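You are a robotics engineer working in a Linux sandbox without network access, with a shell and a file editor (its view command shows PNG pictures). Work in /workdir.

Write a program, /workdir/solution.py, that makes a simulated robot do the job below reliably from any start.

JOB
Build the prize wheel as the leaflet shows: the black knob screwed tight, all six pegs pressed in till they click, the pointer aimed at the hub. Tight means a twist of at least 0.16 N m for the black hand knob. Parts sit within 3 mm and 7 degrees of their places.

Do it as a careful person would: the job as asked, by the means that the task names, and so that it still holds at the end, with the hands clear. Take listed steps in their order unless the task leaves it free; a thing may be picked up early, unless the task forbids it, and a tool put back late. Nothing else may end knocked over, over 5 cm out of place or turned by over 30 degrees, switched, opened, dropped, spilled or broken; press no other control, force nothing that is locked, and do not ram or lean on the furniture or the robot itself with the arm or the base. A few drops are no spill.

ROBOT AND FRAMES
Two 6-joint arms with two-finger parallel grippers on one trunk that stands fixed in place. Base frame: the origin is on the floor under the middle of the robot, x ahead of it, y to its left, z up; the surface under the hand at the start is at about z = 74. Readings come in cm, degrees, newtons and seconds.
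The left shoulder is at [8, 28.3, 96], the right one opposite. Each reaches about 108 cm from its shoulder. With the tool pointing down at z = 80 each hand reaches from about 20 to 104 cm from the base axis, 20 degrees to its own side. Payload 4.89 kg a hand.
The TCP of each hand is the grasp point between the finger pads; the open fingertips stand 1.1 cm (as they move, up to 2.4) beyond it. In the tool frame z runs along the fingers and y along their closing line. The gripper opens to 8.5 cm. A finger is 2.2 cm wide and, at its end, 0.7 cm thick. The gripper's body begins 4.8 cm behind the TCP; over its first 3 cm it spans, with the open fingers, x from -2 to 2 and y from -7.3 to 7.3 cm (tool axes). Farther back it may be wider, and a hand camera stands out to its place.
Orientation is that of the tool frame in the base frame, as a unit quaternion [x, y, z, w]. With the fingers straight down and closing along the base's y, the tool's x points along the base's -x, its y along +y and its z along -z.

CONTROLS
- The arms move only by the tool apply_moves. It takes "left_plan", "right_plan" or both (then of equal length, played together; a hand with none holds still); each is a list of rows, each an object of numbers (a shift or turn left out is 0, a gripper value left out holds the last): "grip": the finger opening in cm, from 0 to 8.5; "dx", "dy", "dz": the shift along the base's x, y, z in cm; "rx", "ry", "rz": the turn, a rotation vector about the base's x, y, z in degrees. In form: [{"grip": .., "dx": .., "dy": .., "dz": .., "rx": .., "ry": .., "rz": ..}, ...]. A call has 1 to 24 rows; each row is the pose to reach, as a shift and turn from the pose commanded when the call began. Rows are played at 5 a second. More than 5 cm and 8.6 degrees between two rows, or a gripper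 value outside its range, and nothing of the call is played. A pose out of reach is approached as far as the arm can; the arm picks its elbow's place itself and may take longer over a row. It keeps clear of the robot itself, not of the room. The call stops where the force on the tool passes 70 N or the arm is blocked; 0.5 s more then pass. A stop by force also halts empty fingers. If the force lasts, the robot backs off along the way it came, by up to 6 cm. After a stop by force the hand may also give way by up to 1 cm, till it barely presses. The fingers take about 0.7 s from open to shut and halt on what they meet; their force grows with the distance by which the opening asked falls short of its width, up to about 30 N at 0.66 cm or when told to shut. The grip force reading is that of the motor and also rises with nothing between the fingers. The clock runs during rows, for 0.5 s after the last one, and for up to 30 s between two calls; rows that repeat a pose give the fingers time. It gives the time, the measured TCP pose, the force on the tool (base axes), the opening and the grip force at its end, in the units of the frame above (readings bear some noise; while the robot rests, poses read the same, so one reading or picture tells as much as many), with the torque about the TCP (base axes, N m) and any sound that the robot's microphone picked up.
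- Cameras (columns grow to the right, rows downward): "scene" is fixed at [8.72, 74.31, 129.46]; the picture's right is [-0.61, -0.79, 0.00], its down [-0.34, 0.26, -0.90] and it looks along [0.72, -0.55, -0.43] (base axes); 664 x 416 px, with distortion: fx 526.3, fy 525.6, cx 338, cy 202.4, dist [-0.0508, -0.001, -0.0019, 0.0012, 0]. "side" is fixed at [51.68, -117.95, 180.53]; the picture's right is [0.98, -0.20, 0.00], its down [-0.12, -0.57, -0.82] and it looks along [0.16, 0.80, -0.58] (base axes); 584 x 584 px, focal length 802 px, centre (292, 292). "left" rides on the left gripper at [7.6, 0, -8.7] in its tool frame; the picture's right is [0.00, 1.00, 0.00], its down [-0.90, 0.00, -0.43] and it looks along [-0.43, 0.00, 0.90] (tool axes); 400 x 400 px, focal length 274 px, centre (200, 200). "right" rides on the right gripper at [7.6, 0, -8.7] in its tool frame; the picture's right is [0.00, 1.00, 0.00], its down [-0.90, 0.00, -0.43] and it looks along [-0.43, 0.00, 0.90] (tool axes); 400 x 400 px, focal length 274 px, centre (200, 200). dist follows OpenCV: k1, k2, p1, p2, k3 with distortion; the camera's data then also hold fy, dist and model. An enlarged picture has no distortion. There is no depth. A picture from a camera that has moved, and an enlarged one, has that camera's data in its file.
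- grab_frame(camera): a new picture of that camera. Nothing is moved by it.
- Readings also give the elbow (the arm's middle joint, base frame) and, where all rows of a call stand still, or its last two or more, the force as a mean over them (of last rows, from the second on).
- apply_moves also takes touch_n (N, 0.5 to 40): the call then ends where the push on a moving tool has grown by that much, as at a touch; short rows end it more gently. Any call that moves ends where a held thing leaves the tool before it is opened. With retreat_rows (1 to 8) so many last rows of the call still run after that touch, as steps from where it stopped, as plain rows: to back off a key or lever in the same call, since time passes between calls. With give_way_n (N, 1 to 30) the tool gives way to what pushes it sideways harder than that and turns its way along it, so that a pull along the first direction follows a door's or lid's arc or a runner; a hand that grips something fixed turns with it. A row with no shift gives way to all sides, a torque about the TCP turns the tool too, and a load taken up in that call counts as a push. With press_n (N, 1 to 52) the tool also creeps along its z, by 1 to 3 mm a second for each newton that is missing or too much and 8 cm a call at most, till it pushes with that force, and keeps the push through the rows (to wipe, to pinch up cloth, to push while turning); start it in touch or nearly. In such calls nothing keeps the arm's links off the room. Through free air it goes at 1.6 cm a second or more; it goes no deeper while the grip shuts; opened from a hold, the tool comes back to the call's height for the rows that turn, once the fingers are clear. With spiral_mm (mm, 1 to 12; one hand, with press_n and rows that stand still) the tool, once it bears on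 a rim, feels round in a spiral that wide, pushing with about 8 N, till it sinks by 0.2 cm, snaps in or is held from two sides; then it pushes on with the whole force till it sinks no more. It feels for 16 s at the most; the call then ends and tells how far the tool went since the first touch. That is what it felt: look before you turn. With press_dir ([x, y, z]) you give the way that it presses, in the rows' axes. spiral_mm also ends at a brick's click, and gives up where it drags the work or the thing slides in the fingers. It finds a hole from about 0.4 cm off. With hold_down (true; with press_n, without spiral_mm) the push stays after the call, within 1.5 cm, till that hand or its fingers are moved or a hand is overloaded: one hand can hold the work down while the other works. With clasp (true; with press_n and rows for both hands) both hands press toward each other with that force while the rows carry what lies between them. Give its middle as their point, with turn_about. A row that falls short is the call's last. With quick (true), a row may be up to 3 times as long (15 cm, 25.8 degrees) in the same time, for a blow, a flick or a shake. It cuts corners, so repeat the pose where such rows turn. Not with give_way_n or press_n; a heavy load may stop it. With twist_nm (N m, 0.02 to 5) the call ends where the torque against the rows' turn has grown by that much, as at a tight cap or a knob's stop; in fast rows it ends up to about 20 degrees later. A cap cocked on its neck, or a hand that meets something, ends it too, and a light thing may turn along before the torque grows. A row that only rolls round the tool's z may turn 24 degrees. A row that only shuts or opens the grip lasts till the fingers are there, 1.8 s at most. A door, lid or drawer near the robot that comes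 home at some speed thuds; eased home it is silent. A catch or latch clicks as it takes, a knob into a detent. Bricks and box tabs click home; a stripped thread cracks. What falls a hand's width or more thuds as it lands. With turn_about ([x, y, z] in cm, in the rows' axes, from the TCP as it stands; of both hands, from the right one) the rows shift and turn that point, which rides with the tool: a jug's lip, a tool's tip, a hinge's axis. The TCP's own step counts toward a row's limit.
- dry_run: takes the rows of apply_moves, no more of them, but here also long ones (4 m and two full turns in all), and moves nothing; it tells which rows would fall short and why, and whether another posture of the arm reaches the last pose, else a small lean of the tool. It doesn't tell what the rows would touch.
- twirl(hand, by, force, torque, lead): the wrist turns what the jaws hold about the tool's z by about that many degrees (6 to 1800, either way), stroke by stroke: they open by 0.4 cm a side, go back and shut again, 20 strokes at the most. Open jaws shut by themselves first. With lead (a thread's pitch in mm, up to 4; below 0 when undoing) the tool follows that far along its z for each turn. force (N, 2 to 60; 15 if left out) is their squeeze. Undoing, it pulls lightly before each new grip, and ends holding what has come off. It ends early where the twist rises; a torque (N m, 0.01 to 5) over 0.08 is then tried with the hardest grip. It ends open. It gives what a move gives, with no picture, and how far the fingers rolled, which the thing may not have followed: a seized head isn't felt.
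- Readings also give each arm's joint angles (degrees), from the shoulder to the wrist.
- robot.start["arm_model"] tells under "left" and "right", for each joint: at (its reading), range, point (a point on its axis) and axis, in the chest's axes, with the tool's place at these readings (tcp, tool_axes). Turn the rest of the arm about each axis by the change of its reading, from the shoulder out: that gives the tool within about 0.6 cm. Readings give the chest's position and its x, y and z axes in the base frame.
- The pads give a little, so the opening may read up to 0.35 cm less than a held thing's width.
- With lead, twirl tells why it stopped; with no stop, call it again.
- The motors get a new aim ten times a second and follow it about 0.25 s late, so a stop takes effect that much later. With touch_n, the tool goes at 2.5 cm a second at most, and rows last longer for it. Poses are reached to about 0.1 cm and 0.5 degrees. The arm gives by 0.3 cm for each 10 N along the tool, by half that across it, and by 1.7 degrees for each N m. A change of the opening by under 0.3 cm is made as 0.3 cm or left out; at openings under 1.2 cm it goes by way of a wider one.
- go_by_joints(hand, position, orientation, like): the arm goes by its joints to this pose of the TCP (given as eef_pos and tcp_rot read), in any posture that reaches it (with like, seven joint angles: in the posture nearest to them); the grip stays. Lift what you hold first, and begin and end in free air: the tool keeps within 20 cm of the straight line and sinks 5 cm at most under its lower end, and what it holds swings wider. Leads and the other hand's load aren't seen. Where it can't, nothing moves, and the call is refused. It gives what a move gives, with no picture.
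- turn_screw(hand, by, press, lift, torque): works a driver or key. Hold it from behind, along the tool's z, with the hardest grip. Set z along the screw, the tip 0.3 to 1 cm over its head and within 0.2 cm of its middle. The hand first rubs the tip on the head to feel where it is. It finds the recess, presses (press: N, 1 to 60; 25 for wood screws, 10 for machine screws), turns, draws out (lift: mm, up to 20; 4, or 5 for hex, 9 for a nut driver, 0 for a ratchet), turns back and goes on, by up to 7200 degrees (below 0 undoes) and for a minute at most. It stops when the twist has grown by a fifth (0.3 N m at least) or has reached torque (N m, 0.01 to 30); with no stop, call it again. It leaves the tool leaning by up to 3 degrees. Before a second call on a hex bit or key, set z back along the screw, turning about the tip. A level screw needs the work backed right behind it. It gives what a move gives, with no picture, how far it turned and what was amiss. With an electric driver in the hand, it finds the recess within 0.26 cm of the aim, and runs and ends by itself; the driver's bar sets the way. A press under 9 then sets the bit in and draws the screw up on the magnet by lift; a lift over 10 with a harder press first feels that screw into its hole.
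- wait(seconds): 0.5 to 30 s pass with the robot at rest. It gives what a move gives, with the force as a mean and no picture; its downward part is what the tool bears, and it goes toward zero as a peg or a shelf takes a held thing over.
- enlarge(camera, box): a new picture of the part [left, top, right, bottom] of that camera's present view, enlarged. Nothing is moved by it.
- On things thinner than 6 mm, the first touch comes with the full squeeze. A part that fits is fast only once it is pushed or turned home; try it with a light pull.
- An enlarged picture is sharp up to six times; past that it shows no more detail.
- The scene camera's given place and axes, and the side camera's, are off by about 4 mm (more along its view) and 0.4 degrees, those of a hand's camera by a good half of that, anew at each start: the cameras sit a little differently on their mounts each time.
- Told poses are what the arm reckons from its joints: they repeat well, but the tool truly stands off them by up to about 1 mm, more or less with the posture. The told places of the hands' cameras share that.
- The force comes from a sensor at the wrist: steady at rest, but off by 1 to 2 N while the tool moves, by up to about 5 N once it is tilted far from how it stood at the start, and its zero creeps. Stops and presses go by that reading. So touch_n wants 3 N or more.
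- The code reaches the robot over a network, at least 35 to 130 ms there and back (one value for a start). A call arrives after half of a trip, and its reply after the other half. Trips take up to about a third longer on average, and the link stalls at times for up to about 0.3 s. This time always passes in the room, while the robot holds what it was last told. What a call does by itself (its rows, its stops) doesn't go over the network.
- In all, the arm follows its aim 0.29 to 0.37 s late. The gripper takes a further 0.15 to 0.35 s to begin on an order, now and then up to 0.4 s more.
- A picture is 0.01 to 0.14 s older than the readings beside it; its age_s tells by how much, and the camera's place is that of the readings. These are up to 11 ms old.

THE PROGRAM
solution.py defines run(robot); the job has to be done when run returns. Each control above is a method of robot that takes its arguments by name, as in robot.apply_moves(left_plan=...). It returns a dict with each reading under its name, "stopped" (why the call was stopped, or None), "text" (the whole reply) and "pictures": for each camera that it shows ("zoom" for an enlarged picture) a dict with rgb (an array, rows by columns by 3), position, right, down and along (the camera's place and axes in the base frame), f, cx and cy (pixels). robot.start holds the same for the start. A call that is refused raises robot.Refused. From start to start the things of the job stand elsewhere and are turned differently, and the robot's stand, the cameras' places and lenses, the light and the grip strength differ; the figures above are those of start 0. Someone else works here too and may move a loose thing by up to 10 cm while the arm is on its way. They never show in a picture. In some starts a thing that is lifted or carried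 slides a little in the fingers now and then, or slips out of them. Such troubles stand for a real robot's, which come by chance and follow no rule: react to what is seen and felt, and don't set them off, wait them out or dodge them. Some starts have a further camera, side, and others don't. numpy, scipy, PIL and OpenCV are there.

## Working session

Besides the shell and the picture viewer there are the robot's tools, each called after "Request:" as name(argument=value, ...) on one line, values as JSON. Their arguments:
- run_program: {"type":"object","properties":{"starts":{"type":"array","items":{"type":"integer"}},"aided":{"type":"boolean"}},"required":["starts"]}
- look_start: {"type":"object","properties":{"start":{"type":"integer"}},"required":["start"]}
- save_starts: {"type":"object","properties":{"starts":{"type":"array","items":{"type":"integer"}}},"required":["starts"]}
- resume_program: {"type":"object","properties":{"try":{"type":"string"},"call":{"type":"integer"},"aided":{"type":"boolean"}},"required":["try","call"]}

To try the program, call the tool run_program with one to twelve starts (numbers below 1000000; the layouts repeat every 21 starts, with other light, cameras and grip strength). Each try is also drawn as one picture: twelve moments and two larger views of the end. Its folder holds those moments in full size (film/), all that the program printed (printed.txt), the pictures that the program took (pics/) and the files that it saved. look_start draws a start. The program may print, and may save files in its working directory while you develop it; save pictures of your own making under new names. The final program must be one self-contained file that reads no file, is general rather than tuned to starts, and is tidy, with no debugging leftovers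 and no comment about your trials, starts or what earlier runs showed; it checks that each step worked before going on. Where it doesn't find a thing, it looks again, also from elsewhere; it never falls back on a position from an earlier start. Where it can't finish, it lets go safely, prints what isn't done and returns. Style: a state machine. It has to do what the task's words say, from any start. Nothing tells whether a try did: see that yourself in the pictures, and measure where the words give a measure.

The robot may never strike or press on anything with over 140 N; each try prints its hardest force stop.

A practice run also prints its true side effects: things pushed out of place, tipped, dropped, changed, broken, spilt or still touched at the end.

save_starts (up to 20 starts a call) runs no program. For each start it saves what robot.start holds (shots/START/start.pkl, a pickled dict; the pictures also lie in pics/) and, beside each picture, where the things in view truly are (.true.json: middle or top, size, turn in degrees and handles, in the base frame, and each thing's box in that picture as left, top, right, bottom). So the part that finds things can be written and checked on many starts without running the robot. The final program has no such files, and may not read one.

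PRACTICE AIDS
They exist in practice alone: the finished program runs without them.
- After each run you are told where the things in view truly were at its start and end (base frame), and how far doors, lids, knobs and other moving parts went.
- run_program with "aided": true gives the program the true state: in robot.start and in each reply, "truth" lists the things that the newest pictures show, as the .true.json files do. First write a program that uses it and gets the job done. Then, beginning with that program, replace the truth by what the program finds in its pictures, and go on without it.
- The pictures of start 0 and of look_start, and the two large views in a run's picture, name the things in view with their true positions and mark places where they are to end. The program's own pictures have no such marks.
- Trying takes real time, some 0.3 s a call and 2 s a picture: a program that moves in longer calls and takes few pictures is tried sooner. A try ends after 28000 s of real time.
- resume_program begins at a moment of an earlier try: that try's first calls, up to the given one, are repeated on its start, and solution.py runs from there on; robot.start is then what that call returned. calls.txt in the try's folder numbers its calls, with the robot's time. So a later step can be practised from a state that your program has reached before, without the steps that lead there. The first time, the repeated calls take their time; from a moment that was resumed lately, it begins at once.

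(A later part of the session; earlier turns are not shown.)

```bash
cd /workdir; sed -n 1125,1520p solution.py
```

```text
# ---------------------------------------------------------------------------- what stands where

FAR_EDGE = 104.0            # no hand reaches beyond this
SHARP = 20.0                # pixels for each cm; with fewer, a peg can't be told from the wheel's lettering
NO_OBSTACLES = np.zeros((0, 4))


@dataclass(eq=False)
class Step:
    kind: Kind
    offset: np.ndarray      # the seat, from the wheel for a peg and from the base otherwise
    hover: float            # from this high over the seat the camera sees past the part
    marks: list = None      # outlines at the seat, in its frame


@dataclass(eq=False)
class Sighting:
    kind: Kind
    pose: np.ndarray
    score: float

    @property
    def middle(self):
        return apply(self.pose, self.kind.waist)

    @property
    def sure(self):
        return self.score > 0.72 or self.kind is WHEEL

    def near(self, other, distance):
        return norm((self.middle - other.middle)[:2]) < distance

    def same(self, other):
        """Whether two sightings can only be of one part; the kit has several of none but the pegs."""
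        return self.kind is other.kind and (self.kind is not PEG or self.near(other, 1.2))


def leaflet():
    """The steps in their order."""
    def under(kind, depth):
        return [([piece - (0, 0, depth) for piece in pieces], colour) for pieces, colour in kind.marks]
    holes = [frame(HOLE_RING * direction(a) + (0, 0, WHEEL_FACE - WHEEL_SEAT)) for a in range(0, 360, 60)]
    return [Step(DISC, frame((0, 0, BASE_TOP)), 7.0),
            Step(WHEEL, frame((0, 0, WHEEL_SEAT)), 7.0),
            Step(WASHER, frame((0, 0, HUB_TOP)), 4.0),
            Step(KNOB, frame((0, 0, KNOB_SEAT)), 4.5, under(WASHER, KNOB_SEAT - HUB_TOP)),
            *(Step(PEG, hole, 4.0, PEG_HOLE) for hole in holes),
            Step(POST, frame((SOCKET, 0, BASE_TOP)), 6.2, POST_HOLE),
            Step(POINTER, frame((SOCKET, 0, POST_SHOULDER)), 7.0, under(POST, POST_SHOULDER - BASE_TOP))]


class Bench:
    """The base with what is built on it, and the loose parts as they were last seen."""

    def __init__(self):
        self.base, self.wheel = None, None
        self.todo, self.built, self.loose = leaflet(), [], []
        self.mistaken = []                  # sightings that did not stand a closer look
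        self.trays = NO_OBSTACLES           # the edges of trays round the chosen part, if it lies on the table

    def seat(self, step):
        return (self.wheel if step.kind is PEG else self.base) @ step.offset

    @property
    def drift(self):
        """How far the wheel has turned from where the leaflet shows it."""
        return wrap(yaw_of(self.wheel) - yaw_of(self.base))

    def fixtures(self):
        return pillars([(BASE, self.base)] + [(step.kind, self.seat(step)) for step in self.built])

    def obstacles(self, but=None):
        loose = pillars((part.kind, part.pose) for part in self.loose if part is not but and part.sure)
        return np.vstack([self.fixtures(), loose, self.trays])

    def around(self, part):
        """The obstacles round a loose part; what it rests on is none."""
        obstacles = self.obstacles(but=part)
        return obstacles[obstacles[:, 3] > part.kind.lowest(part.pose) + 0.2]

    def workable(self, arms, shift):
        """Whether the hands could do all steps that are left if the base were shifted."""
        things = [(BASE, frame(shift) @ self.base)]
        for step in self.built + self.todo:
            seat = frame(shift) @ self.seat(step)
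            if step in self.todo and not placeable(arms, step.kind, seat, pillars(things)):
                return False
            things.append((step.kind, seat))
        return True

    def way_into_reach(self, arms):
        """The shortest clear shift of the base that brings it well into reach; None if there is none."""
        base = pillars([(BASE, self.base)])
        others = np.vstack([pillars((part.kind, part.pose) for part in self.loose if part.sure), self.trays])
        others = others[(norm(others[:, None, :2] - base[:, :2], axis=2) > base[:, 2]).all(axis=1)]

        def cost(shift):
            room = norm(others[:, None, :2] - base[:, :2] - shift[:2], axis=2) - others[:, 2:3] - base[:, 2]
            return norm(shift) + 10 * max(0.5 - room.min(initial=1.0), 0)
        for shift in sorted((length * direction(a) for length in range(3, 14) for a in range(90, 271, 15)), key=cost):
            if self.workable(arms, shift) and self.workable(arms, shift * (1 - 2 / norm(shift))):
                return shift
        return None

    def sightings(self, kind):
        return [part for part in self.loose if part.kind is kind]

    def complete(self):
        """Whether the base and a part for each step have been seen well."""
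        return self.base is not None and all(any(part.sure for part in self.sightings(step.kind)) for step in self.todo)

    def rounds(self):
        """The loose parts that look the same from all sides."""
        return [part for part in self.loose if not part.kind.period and not part.kind.lying(part.pose)]

    def yardstick(self, arm):
        """The round part that is best for calibrating an arm's camera: sure, within easy reach and large."""
        def rank(part):
            return not part.sure, max(norm(part.middle - arm.shoulder), 78) - 20 * part.score - part.kind.radius
        return min(self.rounds(), key=rank)

    def forget(self, part):
        self.loose = [old for old in self.loose if old is not part]

    def note(self, part):
        """Enters a sure sighting in place of the others of that part."""
        self.loose = [old for old in self.loose if not old.same(part)] + [part]

    def enter(self, step, done):
        """Counts a step as done, or as still to do."""
        if step.kind is WHEEL:
            self.wheel = self.seat(step)
        if done:
            self.built.append(self.todo.pop(self.todo.index(step)))
        else:
            self.todo.insert(0, self.built.pop())

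    def hide(self, view, *kinds):
        """Marks in a view where the fitted parts of some kinds stand."""
        for step in self.built:
            if step.kind in kinds:
                view.hide(step.kind.solid, self.seat(step))

    def attitudes(self, kind, view, mask):
        """The ways in which a part can rest on what a patch lies on: the table, the wheel, the base or its tray."""
        carriers = [top for carrier, pose, top in ((WHEEL, self.wheel, WHEEL_FACE), (BASE, self.base, BASE_TOP))
                    if pose is not None and sample(view.cover(carrier.solid, pose), centroid(mask)) > 0.5]
        on_table = share_round(view, mask, cloth) > 0.5 and WHEEL_FACE not in carriers
        level = 0.0 if on_table else carriers[0] if carriers else kind.tray
        upright = frame((0, 0, level)) if level == kind.tray > 0 else kind.resting(frame(), level)
        return [upright] + [kind.resting(frame(pitch=tilt), level) for tilt, _ in kind.fallen]

    def can_be(self, part, view):
        """Whether a sighting is within reach and is not a fitted part, a known mistake, a wheel's hub or its lettering."""
        others = [Sighting(step.kind, self.seat(step), 1.0) for step in self.built] + self.mistaken
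        wheels = [wheel.pose for wheel in self.sightings(WHEEL)] + [self.wheel] * (self.wheel is not None)
        from_hub = min((norm((part.middle - wheel[:3, 3])[:2]) for wheel in wheels), default=math.inf)
        hub = part.kind in (PEG, POST) and from_hub < 2.5
        lettering = part.kind is PEG and from_hub < 7 and view.scale(part.middle) < SHARP
        known = any(other.kind is part.kind and other.near(part, 1.2) for other in others)
        return part.middle[0] < FAR_EDGE and not (hub or lettering or known)

    def spot(self, kind, view):
        """The loose parts of a kind that a view may show, the likeliest first; a patch can give several."""
        self.hide(view, kind)
        if kind is WHEEL:
            found = spot_wheel(view, 0.0)
        else:
            guesses = [(mask, pose) for mask in blobs(view, kind.blob) for pose in self.attitudes(kind, view, mask)]
            found = [match for match in (match_patch(kind, view, *guess) for guess in guesses) if match[1] > 0.55]
        parts = [Sighting(kind, pose, score - 0.08 * kind.lying(pose)) for pose, score in found]
        return sorted((part for part in parts if self.can_be(part, view)), key=lambda part: -part.score)

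    def scan(self, view):
        """Notes the loose parts in a view, and forgets those that are no longer there."""
        if self.base is None:
            self.spot_base(view)
        for kind in dict.fromkeys(step.kind for step in self.todo):
            for old in self.sightings(kind):
                if view.shows(apply(old.pose, kind.points)).all() and filled(kind, view, old.pose) < 0.1:
                    self.forget(old)
            found = self.spot(kind, view)
            for new in found:
                rivals = [old for old in self.sightings(kind) if old.near(new, kind.radius + 0.8)]
                if not any(old.score >= new.score and (old in found or old.near(new, 1.5)) for old in rivals):
                    self.loose = [old for old in self.loose if old not in rivals] + [new]

    def spot_base(self, view):
        """Finds the base anew in a view; tells whether it is there."""
        found = spot_axle(view) if self.wheel is None else spot_wheel(view, WHEEL_SEAT)
        for pose, _ in found:
            if self.wheel is not None:
                self.wheel = pose
            self.base = turn_to_nose(view, pose)
        return bool(found)

    def track(self, views, whole):
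        """Corrects the poses of wheel and base, and the base's turn if the views show the whole; tells whether they fit."""
        wheel = self.wheel
        if wheel is not None:
            wheel, quality = refine(WHEEL.marks[:1], views, wheel, 0.8, turn=0)
            if quality < 0.5:
                return False
            wheel = turn_to_sectors(views[0], wheel)
            for view, step in itertools.product(views, self.built):
                view.hide(step.kind.solid, wheel if step.kind is WHEEL else self.seat(step))
        guesses = [self.base, turn_to_nose(views[0], self.base)] if whole else [self.base]
        base, quality = best_fit(refine(BASE.marks, views, guess, 0.8, turn=30 * whole) for guess in guesses)
        if quality > 0.6:
            self.base, self.wheel = base, wheel
        return quality > 0.6


# ---------------------------------------------------------------------------- the job

STATIONS = ((75, 36), (76, -18), (78, 8), (88, 45), (88, 15), (88, -15), (62, -15), (62, 15), (62, 45), (75, 62), (75, -42))
RELAY_STATIONS = ((64, 5), (64, -20), (64, 30), (82, 5))
CALIBRATION_VIEWS = ((0, 0, (0, 0, 16)), (65, 0, (3, 4, 9)), (30, 25, (-1, -3, 12)),    # turn, lean, spot in the tool frame
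                     (-30, -15, (5, 4, 12)), (-65, 0, (3, -4, 9)), (0, 0, (0, 0, 6)))
VIEW_TURNS = (0, 70, -70, 130)
KNOB_TIGHT, KNOB_AIM = 0.19, 0.25       # N m; both have a margin over the 0.16 asked for
MAX_ROLL, MAX_STROKES = 145, 14
BEAR_DOWN = 0.4                         # cm that the hand aims below the knob, for a push of about 8 N
PEG_ON_RIM, PEG_DROP = 0.65, 0.14       # the least gap of a peg on the rim, and how much less it is in the hole
PEG_PROBES = ((0, 0), (0.18, 0), (0, 0), *((0.18, a) for a in (180, 60, 240, 120, 300)),     # distance and heading
              *((0.33, a) for a in range(0, 360, 30)))
MAX_DRIFT = 3.5                         # degrees that the wheel may be left turned
MAX_SETBACKS = 12                       # in one step


class State(enum.Enum):
    SURVEY = enum.auto()
    CALIBRATE = enum.auto()
    CHOOSE = enum.auto()
    PULL = enum.auto()
    FIND = enum.auto()
    PLAN = enum.auto()
    DRAG = enum.auto()
    PICK = enum.auto()
    SET_DOWN = enum.auto()
    AIM = enum.auto()
    INSERT = enum.auto()
    THREAD = enum.auto()
    TIGHTEN = enum.auto()
    FEEL = enum.auto()
    CLICK = enum.auto()
    PRESS = enum.auto()
    CHECK = enum.auto()
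    TURN_BACK = enum.auto()
    RECOVER = enum.auto()
    LEAVE = enum.auto()
    DONE = enum.auto()


class Job:
    """The state machine: each state is the method of its name and returns the next state."""

    def __init__(self, robot):
        self.robot = robot
        self.arms = [Arm(robot, 'left'), Arm(robot, 'right')]
        self.arm = self.arms[0]         # the arm at work
        self.bench = Bench()
        self.step = None                # the step in hand
        self.part = None                # the loose part chosen for it
        self.grasp = None               # how that part is taken
        self.rest = None                # where it is set down on its way, if it takes two grasps
        self.goal = None                # where the held part is to go
        self.lost_at = None             # where the hand was when it last came up empty
        self.tried = []                 # the hand's headings in the picks since the last good one
        self.twist = 0.0                # the most that the knob has borne
        self.clicks = 0                 # fitted pegs that were heard to click
        self.setbacks = 0

    def run(self):
        state = State.SURVEY
        while state is not State.DONE:
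            try:
                state = getattr(self, state.name.lower())()
            except (Setback, self.robot.Refused) as trouble:
                print(f'{state.name.lower()}: {trouble}')
                self.setbacks += 1
                state = State.RECOVER
            if self.setbacks > MAX_SETBACKS and state is State.RECOVER:
                state = State.LEAVE if self.setbacks <= MAX_SETBACKS + 3 else State.DONE
        if self.bench.todo:
            print('not done:', ', '.join(step.kind.name for step in self.bench.todo))
        else:
            print(f'the prize wheel is built: the knob bore {self.twist:.2f} N m, {self.clicks} pegs were heard to click')

    # ------------------------------------------------------------------------ the hands

    def other(self, arm):
        return self.arms[arm is self.arms[0]]

    def park(self, arm):
        """Takes an arm out of the way; a load stays over the table, where it came from."""
        spot = PARKING * (1, arm.side, 1)
        if arm.load:
            arm.travel(arm.aloft(self.part.pose @ inv(arm.hold)))
        elif norm(arm.pose[:3, 3] - spot) > 3:
            arm.travel(tool_at(spot, arm.outward(spot)))

    def use(self, arm):
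        """Gives the table to one arm."""
        self.park(self.other(arm))
        self.arm = arm
        return arm

    def gap(self):
        """How far the held part is above its goal."""
        return (self.arm.pose @ self.arm.hold)[2, 3] - self.goal[2, 3]

    def release(self):
        """Lets go and backs off; the part counts as loose until its step is checked."""
        arm = self.arm
        self.part = Sighting(arm.load, arm.pose @ arm.hold, 1.0)
        self.bench.note(self.part)
        arm.load = None
        arm.set_grip(arm.width + LET_GO)
        arm.go(arm.within_reach(raised(arm.aim, self.part.kind.top + 0.3)), step=1.0)

    def put(self, rest):
        """Sets the held part down by touch."""
        arm = self.use(self.arm)
        turn = best_turn(arm, arm.load, arm.hold, arm.width, rest, self.bench.obstacles())[1]
        tool = rest @ frame(yaw=turn) @ inv(arm.hold)
        arm.travel(arm.within_reach(raised(tool, 1.5 - arm.load.bottom)))
        arm.move(raised(tool, -0.05), step=0.4, touch_n=5)
        self.release()

    def handles(self, step):
        """The ways to take hold of a fitted part, the easiest first."""
        seat = self.bench.seat(step)
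        return find_grasps(self.arms, step.kind, seat, clear_of(seat[:, 3], self.bench.obstacles()))

    def haul(self, kind, grasp, motion):
        """Takes hold of a fitted part, gives it a level motion and lets go."""
        arm = self.use(grasp.arm)
        arm.travel(raised(grasp.tool, kind.top), grip=grasp.width + JAW_GAP)
        arm.go(grasp.tool, step=0.5, touch_n=8)
        arm.set_grip(0)
        arm.move(motion @ arm.aim, step=0.3, touch_n=18)
        arm.set_grip(grasp.width + JAW_GAP)

    def grasps(self, part, snug=True):
        """The ways to take a loose part, the easiest first; one from a side that was tried in vain counts as harder."""
        grasps = find_grasps(self.arms, part.kind, part.pose, self.bench.around(part), snug)
        for grasp in grasps:
            grasp.cost += 3 * sum(abs(wrap(yaw_of(grasp.tool) - yaw)) < 40 for yaw in self.tried)
        return sorted(grasps, key=lambda grasp: grasp.cost)

    def direct_way(self, part):
        """The cost and the grasp that take a part to its seat in one go."""
        return easiest(self.grasps(part), part.kind, part.pose, self.bench.seat(self.step), self.bench.obstacles(but=part))

    # ------------------------------------------------------------------------ the cameras

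    @property
    def view_turn(self):
        """After each setback things are looked at from another side."""
        return VIEW_TURNS[self.setbacks % len(VIEW_TURNS)]

    def stations(self, places=STATIONS):
        """Views of the table from one place after another."""
        for point in np.c_[places, np.zeros(len(places))]:
            free = [arm for arm in self.arms if arm.load is None]
            arm = self.use(min(free, key=lambda arm: norm(arm.shoulder - point)))
            arm.travel(arm.vantage(point, 23), grip=WIDE)
            yield arm.look()

    def wheel_views(self):
        """Near views of the fitted wheel, a quarter at a time."""
        arm, wheel = self.arm, self.bench.wheel
        if wheel is not None:
            middle = apply(wheel, (0, 0, WHEEL_FACE - WHEEL_SEAT))
            self.use(arm).travel(arm.vantage(middle, 15, self.view_turn), grip=WIDE)
            for angle in range(45, 360, 90):
                yield arm.look(middle + 4.5 * direction(yaw_of(arm.pose) + angle), 12)

    def search(self, found):
        """Looks over the table until found() holds; tells whether it came to that."""
        views = self.stations()
        while not found():
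            view = next(views, None)
            if view is None:
                return False
            self.bench.scan(view)
        return True

    def measure_base(self):
        """Measures the base from above, or seeks it, and returns the view. A hand with the wheel in it can't see it."""
        bench, worker = self.bench, self.arm
        try:
            for _ in range(4):
                arm = self.use(self.other(worker) if worker.load is WHEEL else worker)
                middle = apply(bench.base, (2.5, 0, 0))
```

```bash
cd /workdir; sed -n 1520,1900p solution.py
```

```text
                middle = apply(bench.base, (2.5, 0, 0))
                arm.travel(arm.vantage(middle, 22), grip=None if arm.load else WIDE)
                view = arm.look_past()
                if not bench.track([view], whole=True):
                    if not bench.spot_base(arm.look_past()) and not any(map(bench.spot_base, self.stations())):
                        break
                elif norm(apply(bench.base, (2.5, 0, 0)) - middle) < 1.5:
                    return view
            raise Setback('the base is nowhere to be seen')
        finally:
            self.arm = worker

    def examine(self, part):
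        """Measures a loose part from two sides. Tells whether it is there, and forgets it if not."""
        arm, kind, bench = self.arm, part.kind, self.bench
        above = arm.vantage(part.middle, 12 + kind.radius / 2, self.view_turn)
        views = []
        for aside in (-3.5, 3.5):
            arm.travel(arm.within_reach(above @ frame((0, aside, 0))), grip=WIDE)
            views.append(arm.look(part.middle, 2 * kind.radius + 6))
        seen = [new for new in bench.spot(kind, views[0]) if new.near(part, 3)]
        seen.sort(key=lambda new: norm(new.middle - part.middle))
        pose, quality = measure(kind, views, [new.pose for new in seen if new.same(seen[0])] + [part.pose])
        fair = kind.fallen_fit if kind.lying(pose) else FAIR_FIT
        there = quality > fair and kind.lowest(pose) > -0.3 and filled(kind, views[0], pose) > 0.5
        bench.forget(part)
        if not there:
            bench.mistaken.append(part)
        if not there or kind.lowest(pose) < 0.3 or kind.lying(pose):
            view = arm.look()
            bench.scan(view)
            bench.trays = tray_edges(view)
        if there:
            part.pose, part.score = pose, 1.0
            bench.note(part)
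        return there

    def glance(self, part, slack, rise=0.0, fair=0.4):
        """Makes sure from near that a loose part is still in its place, and corrects that place."""
        kind = part.kind
        view = self.arm.look(part.middle, 2 * kind.radius + 4)
        pose, quality = refine(kind.marks_in(part.pose), [view], part.pose, slack, rise, turn=kind.turn_spread(part.pose))
        if quality < fair or apart(pose, part.pose) > 2 * slack:
            self.bench.forget(part)
            raise Setback(f'the {kind.name} is not where it was')
        part.pose = raised(pose, part.pose[2, 3] - pose[2, 3])

    # ------------------------------------------------------------------------ states

    def survey(self):
        """Looks till the base and a part of each kind are seen well. What stays unsure is sought again in its turn."""
        bench = self.bench
        self.search(bench.complete)
        if bench.base is None or not bench.rounds():
            bench.mistaken.clear()
            raise Setback('the kit is nowhere to be seen')
        return State.CALIBRATE

    def calibrate(self):
        """Finds how each camera sits on its hand, and the table's height, from several views of a round part."""
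        bench = self.bench
        for arm in reversed(self.arms):
            if arm.calibrated:
                continue
            part = bench.yardstick(arm)
            bench.mistaken.append(part)
            self.use(arm).travel(arm.vantage(part.middle, 16), grip=WIDE)
            self.glance(part, 1.0, rise=1.0, fair=FAIR_FIT)
            middle, views = part.middle, []
            for turn, lean, spot in CALIBRATION_VIEWS:
                arm.go(arm.within_reach(tool_at(middle, arm.outward(middle) + turn, lean) @ frame(-np.array(spot))))
                views.append(arm.look(middle, 2 * part.kind.radius + 3.5))
            mount, pose, quality = fit_mount(part.kind, views, part.pose)
            if quality < 0.7:
                bench.forget(part)
                raise Setback(f'the {arm.name} camera could not be calibrated')
            arm.mount, arm.calibrated = mount, True
            arm.table += pose[2, 3] - part.pose[2, 3]
            arm.aim = raised(arm.aim, part.pose[2, 3] - pose[2, 3])
        bench.mistaken.clear()
        self.measure_base()
        return State.CHOOSE

    def choose(self):
        """Takes the next step; of the holes, the farthest comes first, so that no peg stands in the hand's way."""
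        bench = self.bench
        if not bench.todo:
            return State.TURN_BACK
        alike = [step for step in bench.todo if step.kind is bench.todo[0].kind]
        self.step = max(alike, key=lambda step: norm(bench.seat(step)[:2, 3] - self.arms[0].shoulder[:2]))
        return State.FIND if placeable(self.arms, self.step.kind, bench.seat(self.step), bench.fixtures()) else State.PULL

    def pull(self):
        """Draws a base that stands too far off into reach, by the knob or else the wheel's hub."""
        bench = self.bench
        bench.trays = tray_edges(self.measure_base())
        handle = next((step for step in reversed(bench.built) if step.kind in (WHEEL, KNOB)), None)
        grasps = handle and self.handles(handle)
        shift = bench.way_into_reach(self.arms) if grasps else None
        if shift is not None:
            self.haul(handle.kind, grasps[0], frame(shift))
        raise Setback(f'the seat of the {self.step.kind.name} was out of reach')

    def find(self):
        """Chooses a part and measures it: first one that is in the way or was dropped, then the surest and handiest."""
        kind, bench = self.step.kind, self.bench
        bench.trays = NO_OBSTACLES
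        if not self.search(lambda: bench.sightings(kind)):
            bench.mistaken.clear()
            self.setbacks += 2
            raise Setback(f'the {kind.name} is nowhere to be seen')
        ways = {part: self.direct_way(part) for part in bench.sightings(kind)}

        def rank(part):
            off_tray = abs(part.pose[2, 3] - kind.tray) > 0.1
            dropped = off_tray and self.lost_at is not None and apart(part.pose, self.lost_at) < 20
            in_the_way = part.sure and apart(part.pose, bench.base) < 11
            return min(ways[part][0], 12) * (kind is PEG) - 25 * part.score - 20 * dropped - 40 * in_the_way
        self.part = min(ways, key=rank)
        grasp = ways[self.part][1]
        self.use(grasp.arm if grasp else min(self.arms, key=lambda arm: norm(arm.shoulder - self.part.middle)))
        return State.PLAN if self.examine(self.part) else State.FIND

    def plan(self):
        """Chooses hand and grasp. A part that can't go to its seat in one grasp goes to a free place first."""
        part, bench = self.part, self.bench
        self.grasp, self.rest = self.direct_way(part)[1], None
        if self.grasp:
            return State.PICK
        grasps = self.grasps(part) or self.grasps(part, snug=False)
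        if not grasps:
            return State.DRAG
        best = math.inf, None, None
        for view in self.stations(RELAY_STATIONS):
            spots = free_spots(view, part.kind.width / 2 + 2.6)[:6]
            way = plan_rest(grasps, part.kind, part.pose, spots, bench.seat(self.step), bench.obstacles(but=part), self.arms)
            best = min(best, way, key=lambda way: way[0])
            if best[0] < DEAD_END:
                break
        _, self.grasp, self.rest = best
        if self.grasp is None:
            bench.forget(part)
            raise Setback(f'there is no free place for the {part.kind.name}')
        return State.PICK

    def drag(self):
        """Draws a part that the fingers can't get round into the open, under the shut fingertips."""
        part, obstacles = self.part, self.bench.around(self.part)
        top = (*part.middle[:2], apply(part.pose, part.kind.points)[:, 2].max())
        tools = [tool_at(top, yaw, lean) @ frame((0, 0, -tip_length(0))) for yaw in range(0, 360, 30) for lean in (0, 15)]
        ways = [(strain(arm, tool, 0, 3, obstacles), arm, tool) for arm in self.arms for tool in tools]
        cost, arm, tool = min(ways, key=lambda way: way[0])
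        self.bench.forget(part)
        if cost < math.inf:
            self.use(arm).travel(raised(tool, 1.5), grip=0)
            arm.move(raised(tool, -0.3), step=0.25, touch_n=4)
            arm.move(frame(way_out(part.kind, part.pose, obstacles)) @ arm.aim, step=0.25, press_n=4, press_dir=DOWN)
        raise Setback(f'the {part.kind.name} was hemmed in')

    def pick(self):
        """Takes the part after a last look, and tells by the opening that it is between the pads."""
        grasp, part, kind = self.grasp, self.part, self.part.kind
        arm, hold = self.use(grasp.arm), inv(grasp.tool) @ part.pose
        above = apply(part.pose, kind.points)[:, 2].max() - arm.lowest(grasp.tool) + 0.5
        hover = arm.vantage(part.middle, 10) if kind.lying(part.pose) else arm.within_reach(raised(grasp.tool, above + 1.5))
        self.tried.append(yaw_of(grasp.tool))
        arm.travel(hover, grip=grasp.width + JAW_GAP)
        self.glance(part, 0.4)
        tool = part.pose @ inv(hold)
        if kind.lying(part.pose):
            arm.travel(raised(tool, above + 1.5))
        arm.go(raised(tool, above), step=1.0)
        arm.go(tool, step=0.5, touch_n=8)
        arm.set_grip(0)
        self.bench.forget(part)
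        if abs(arm.opening - grasp.width) > (0.4 if grasp.snug else grasp.width / 2):
            arm.set_grip(grasp.width + JAW_GAP)
            raise Setback(f'the fingers did not get hold of the {kind.name}')
        arm.load, arm.width, arm.hold = kind, arm.opening, inv(arm.pose) @ part.pose
        arm.hold[1, 3] = hold[1, 3]
        if kind is KNOB and apart(part.pose, self.bench.base) < 0.5:
            self.goal = part.pose
            return State.THREAD
        arm.go(raised(arm.aim, 0.8 - kind.bottom), step=0.4)
        self.lost_at, self.tried = None, []
        return State.AIM if self.rest is None else State.SET_DOWN

    def set_down(self):
        """Puts the part on its resting place, from where it is taken anew."""
        self.put(self.rest)
        self.setbacks += 1
        return State.FIND if self.setbacks <= MAX_SETBACKS else State.LEAVE

    def aim(self):
        """Carries the part near its seat, backed off so that the camera sees past it, and measures the seat."""
        arm, step, bench = self.use(self.arm), self.step, self.bench
        kind, seat = step.kind, bench.seat(step)
        cost, turn = best_turn(arm, kind, arm.hold, arm.width, seat, bench.obstacles())
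        if cost == math.inf:
            self.rest = self.part.pose
            return State.SET_DOWN
        tool = seat @ frame(yaw=turn) @ inv(arm.hold)
        back = (step.hover + self.setbacks % 3) / tool[2, 2] ** 2
        views = []
        for aside in (5, -5) if kind is WHEEL else (0,):
            (arm.go if views else arm.travel)(arm.within_reach(tool @ frame((0, aside, -back))))
            views.append(arm.look_past(seat[:3, 3], 5) if step.marks else arm.look_past())
        if step.marks:
            bench.hide(views[0], KNOB, PEG)
            seen, quality = refine(step.marks, views, seat, 0.4, turn=0)
            found = quality > 0.5 and apart(seen, seat) < 0.5
            seat = seen if quality > FAIR_FIT else seat
        else:
            found, seat = bench.track(views, whole=False), bench.seat(step)
        if not found:
            raise Setback(f'the seat of the {kind.name} is not where it was')
        self.goal = seat @ frame(yaw=turn)
        return State.INSERT

    def insert(self):
        """Lowers the part by touch; where it bears on a rim, the hand feels for the hole."""
        arm, kind = self.arm, self.step.kind
        tool = self.goal @ inv(arm.hold)
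        arm.snapped = False
        arm.go(arm.within_reach(raised(tool, self.step.hover)), raised(tool, kind.stroke + 1.0), step=1.5)
        if kind is PEG:
            return State.FEEL
        arm.lower(tool)
        if kind is KNOB:
            return State.THREAD
        for force in (6, 10, 10, 14, 14):
            if self.gap() < 0.07:
                break
            if force > 6 and self.gap() > kind.stroke - 0.3:
                arm.press(force, spiral_mm=4)
            else:
                arm.press(force, rows=8)
            if self.gap() > 0.3:
                arm.lower(raised(arm.aim, -self.gap()))
        if self.gap() > kind.stroke - 0.4:
            raise Setback(f'the {kind.name} does not go in')
        self.release()
        return State.CHECK

    def thread(self):
        """Turns the knob under a light push, then tries it with a light pull."""
        arm, axis = self.arm, self.goal[:3, 3]
        for _ in range(2):
            arm.press(3)
            arm.screw(axis, arm.roll + MAX_ROLL, 6, press_n=3, press_dir=DOWN, twist_nm=0.1)
            arm.ease_off()
            level = arm.aim
            if arm.move(raised(level, 0.6), step=0.06, touch_n=3):
                arm.go(level)
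                return State.TIGHTEN
            arm.screw(axis, arm.roll - MAX_ROLL, 8)
        raise Setback('the knob has not caught the thread')

    def tighten(self):
        """Runs the knob down in strokes, bearing on it so that the base stays put, till the wrist feels it tight."""
        arm, axis = self.arm, self.goal[:3, 3]
        self.twist = 0.0
        for _ in range(MAX_STROKES):
            arm.set_grip(KNOB.width + JAW_GAP)
            zero = arm.twist
            arm.screw(axis, -KNOB.period * ((MAX_ROLL + 15 - arm.roll) // KNOB.period), 8)
            arm.set_grip(0)
            arm.sink(BEAR_DOWN)
            if arm.screw(axis, arm.roll + MAX_ROLL, 3.5, THREAD_PITCH, twist_nm=0.1, free=False):
                for _ in range(8):
                    if self.twist < KNOB_AIM:
                        arm.screw(axis, 3, 1, free=False)
                        self.twist = max(self.twist, arm.twist - zero)
            else:
                arm.sink(-BEAR_DOWN)    # a stop takes the push off by itself
            if self.twist > KNOB_TIGHT:
                break
        self.release()
        if self.twist <= KNOB_TIGHT:
            raise Setback('the knob does not get tight')
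        return State.CHECK

    def feel(self):
        """Seeks the peg's hole by light touches: in the hole the peg stops lower than on the rim."""
        arm, rim = self.arm, PEG_ON_RIM
        for distance, angle in PEG_PROBES:
            tool = self.goal @ inv(arm.hold) @ frame(distance * direction(angle))
            arm.go(raised(tool, PEG.stroke + 0.6), step=0.5)
            arm.lower(tool)
            if arm.snapped or self.gap() < rim - PEG_DROP:
                return State.CLICK
            rim = max(rim, self.gap())
        raise Setback('the peg does not go in')

    def click(self):
        """Presses the peg in the fingers till it snaps in and on to its seat, or till it slides in them."""
        arm = self.arm
        for force in (12, 15, 20, 27):
            if not arm.snapped and self.gap() > -0.2:
                arm.wring((arm.pose @ arm.hold)[:3, 3], 6, force)
        if arm.snapped:
            arm.press(12)
        self.release()
        return State.CHECK if arm.snapped else State.PRESS

    def press(self):
        """Presses a peg that stands in its hole with the shut fingertips, till it snaps or proves to be on its seat."""
        arm, top = self.arm, apply(self.goal, (0, 0, PEG.top))
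        tool = arm.facing(top, tip_length(0))
        arm.travel(raised(tool, 1.5), grip=0)
        for force in (15, 25, 35):
            if not arm.move(raised(tool, -0.6), step=0.25, touch_n=5):
                raise Setback('the peg has fallen out of its hole')
            arm.wring(top, 15, force)
            if arm.snapped:
                arm.press(15)
            seated = force == 35 and arm.pose[2, 3] < tool[2, 3] - 0.15
            arm.ease_off()
            arm.go(raised(tool, 1.5), step=0.5)
            if arm.snapped or seated:
                return State.CHECK
        raise Setback('the peg has not clicked')

    def check(self):
        """Looks whether the part is on its seat, and where base and wheel stand now."""
        step, bench = self.step, self.bench
        bench.forget(self.part)
        bench.enter(step, done=True)
        view = self.measure_base()
        if step.kind is not WHEEL and filled(step.kind, view, bench.seat(step)) < 0.25:
            bench.enter(step, done=False)
            raise Setback(f'the {step.kind.name} is not on its seat')
        self.clicks += step.kind is PEG and self.arm.snapped
        self.setbacks = 0
        return State.CHOOSE

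    def turn_back(self):
        """Where the work has turned the wheel, turns it back by a peg."""
        bench = self.bench
        for _ in range(2):
            if abs(bench.drift) <= MAX_DRIFT:
                break
            grasps = [grasp for step in bench.built if step.kind is PEG for grasp in self.handles(step)]
            if grasps:
                self.haul(PEG, min(grasps, key=lambda grasp: grasp.cost), turned(frame(), -bench.drift, bench.wheel[:3, 3]))
                self.measure_base()
        if abs(bench.drift) > MAX_DRIFT:
            print(f'not done: the wheel is still turned by {bench.drift:.0f} degrees')
        return State.LEAVE

    def recover(self):
        """Backs off and looks again at what may have changed. A part that keeps failing is put back and taken anew."""
        arm, bench = self.arm, self.bench
        if not all(a.calibrated for a in self.arms):
            return State.SURVEY
        if arm.move(arm.aloft(arm.aim), step=0.5, touch_n=7) and arm.load:
            self.release()
        if arm.load:
            self.measure_base()
            if self.setbacks % 3 == 0 and self.rest is None:
                self.rest = self.part.pose
            return State.AIM if self.rest is None else State.SET_DOWN
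        self.lost_at = frame((*arm.aim[:2, 3], 0))
        arm.travel(arm.vantage(self.lost_at[:3, 3], 23), grip=WIDE)
        below = arm.look()
        for view in (self.measure_base(), below, *self.wheel_views()):
            bench.scan(view)
        return State.CHOOSE

    def leave(self):
        """Puts back what is still held and takes both hands clear."""
        if self.arm.load:
            self.put(self.part.pose)
        for arm in self.arms:
            self.park(arm)
        return State.DONE


def run(robot):
    Job(robot).run()
```

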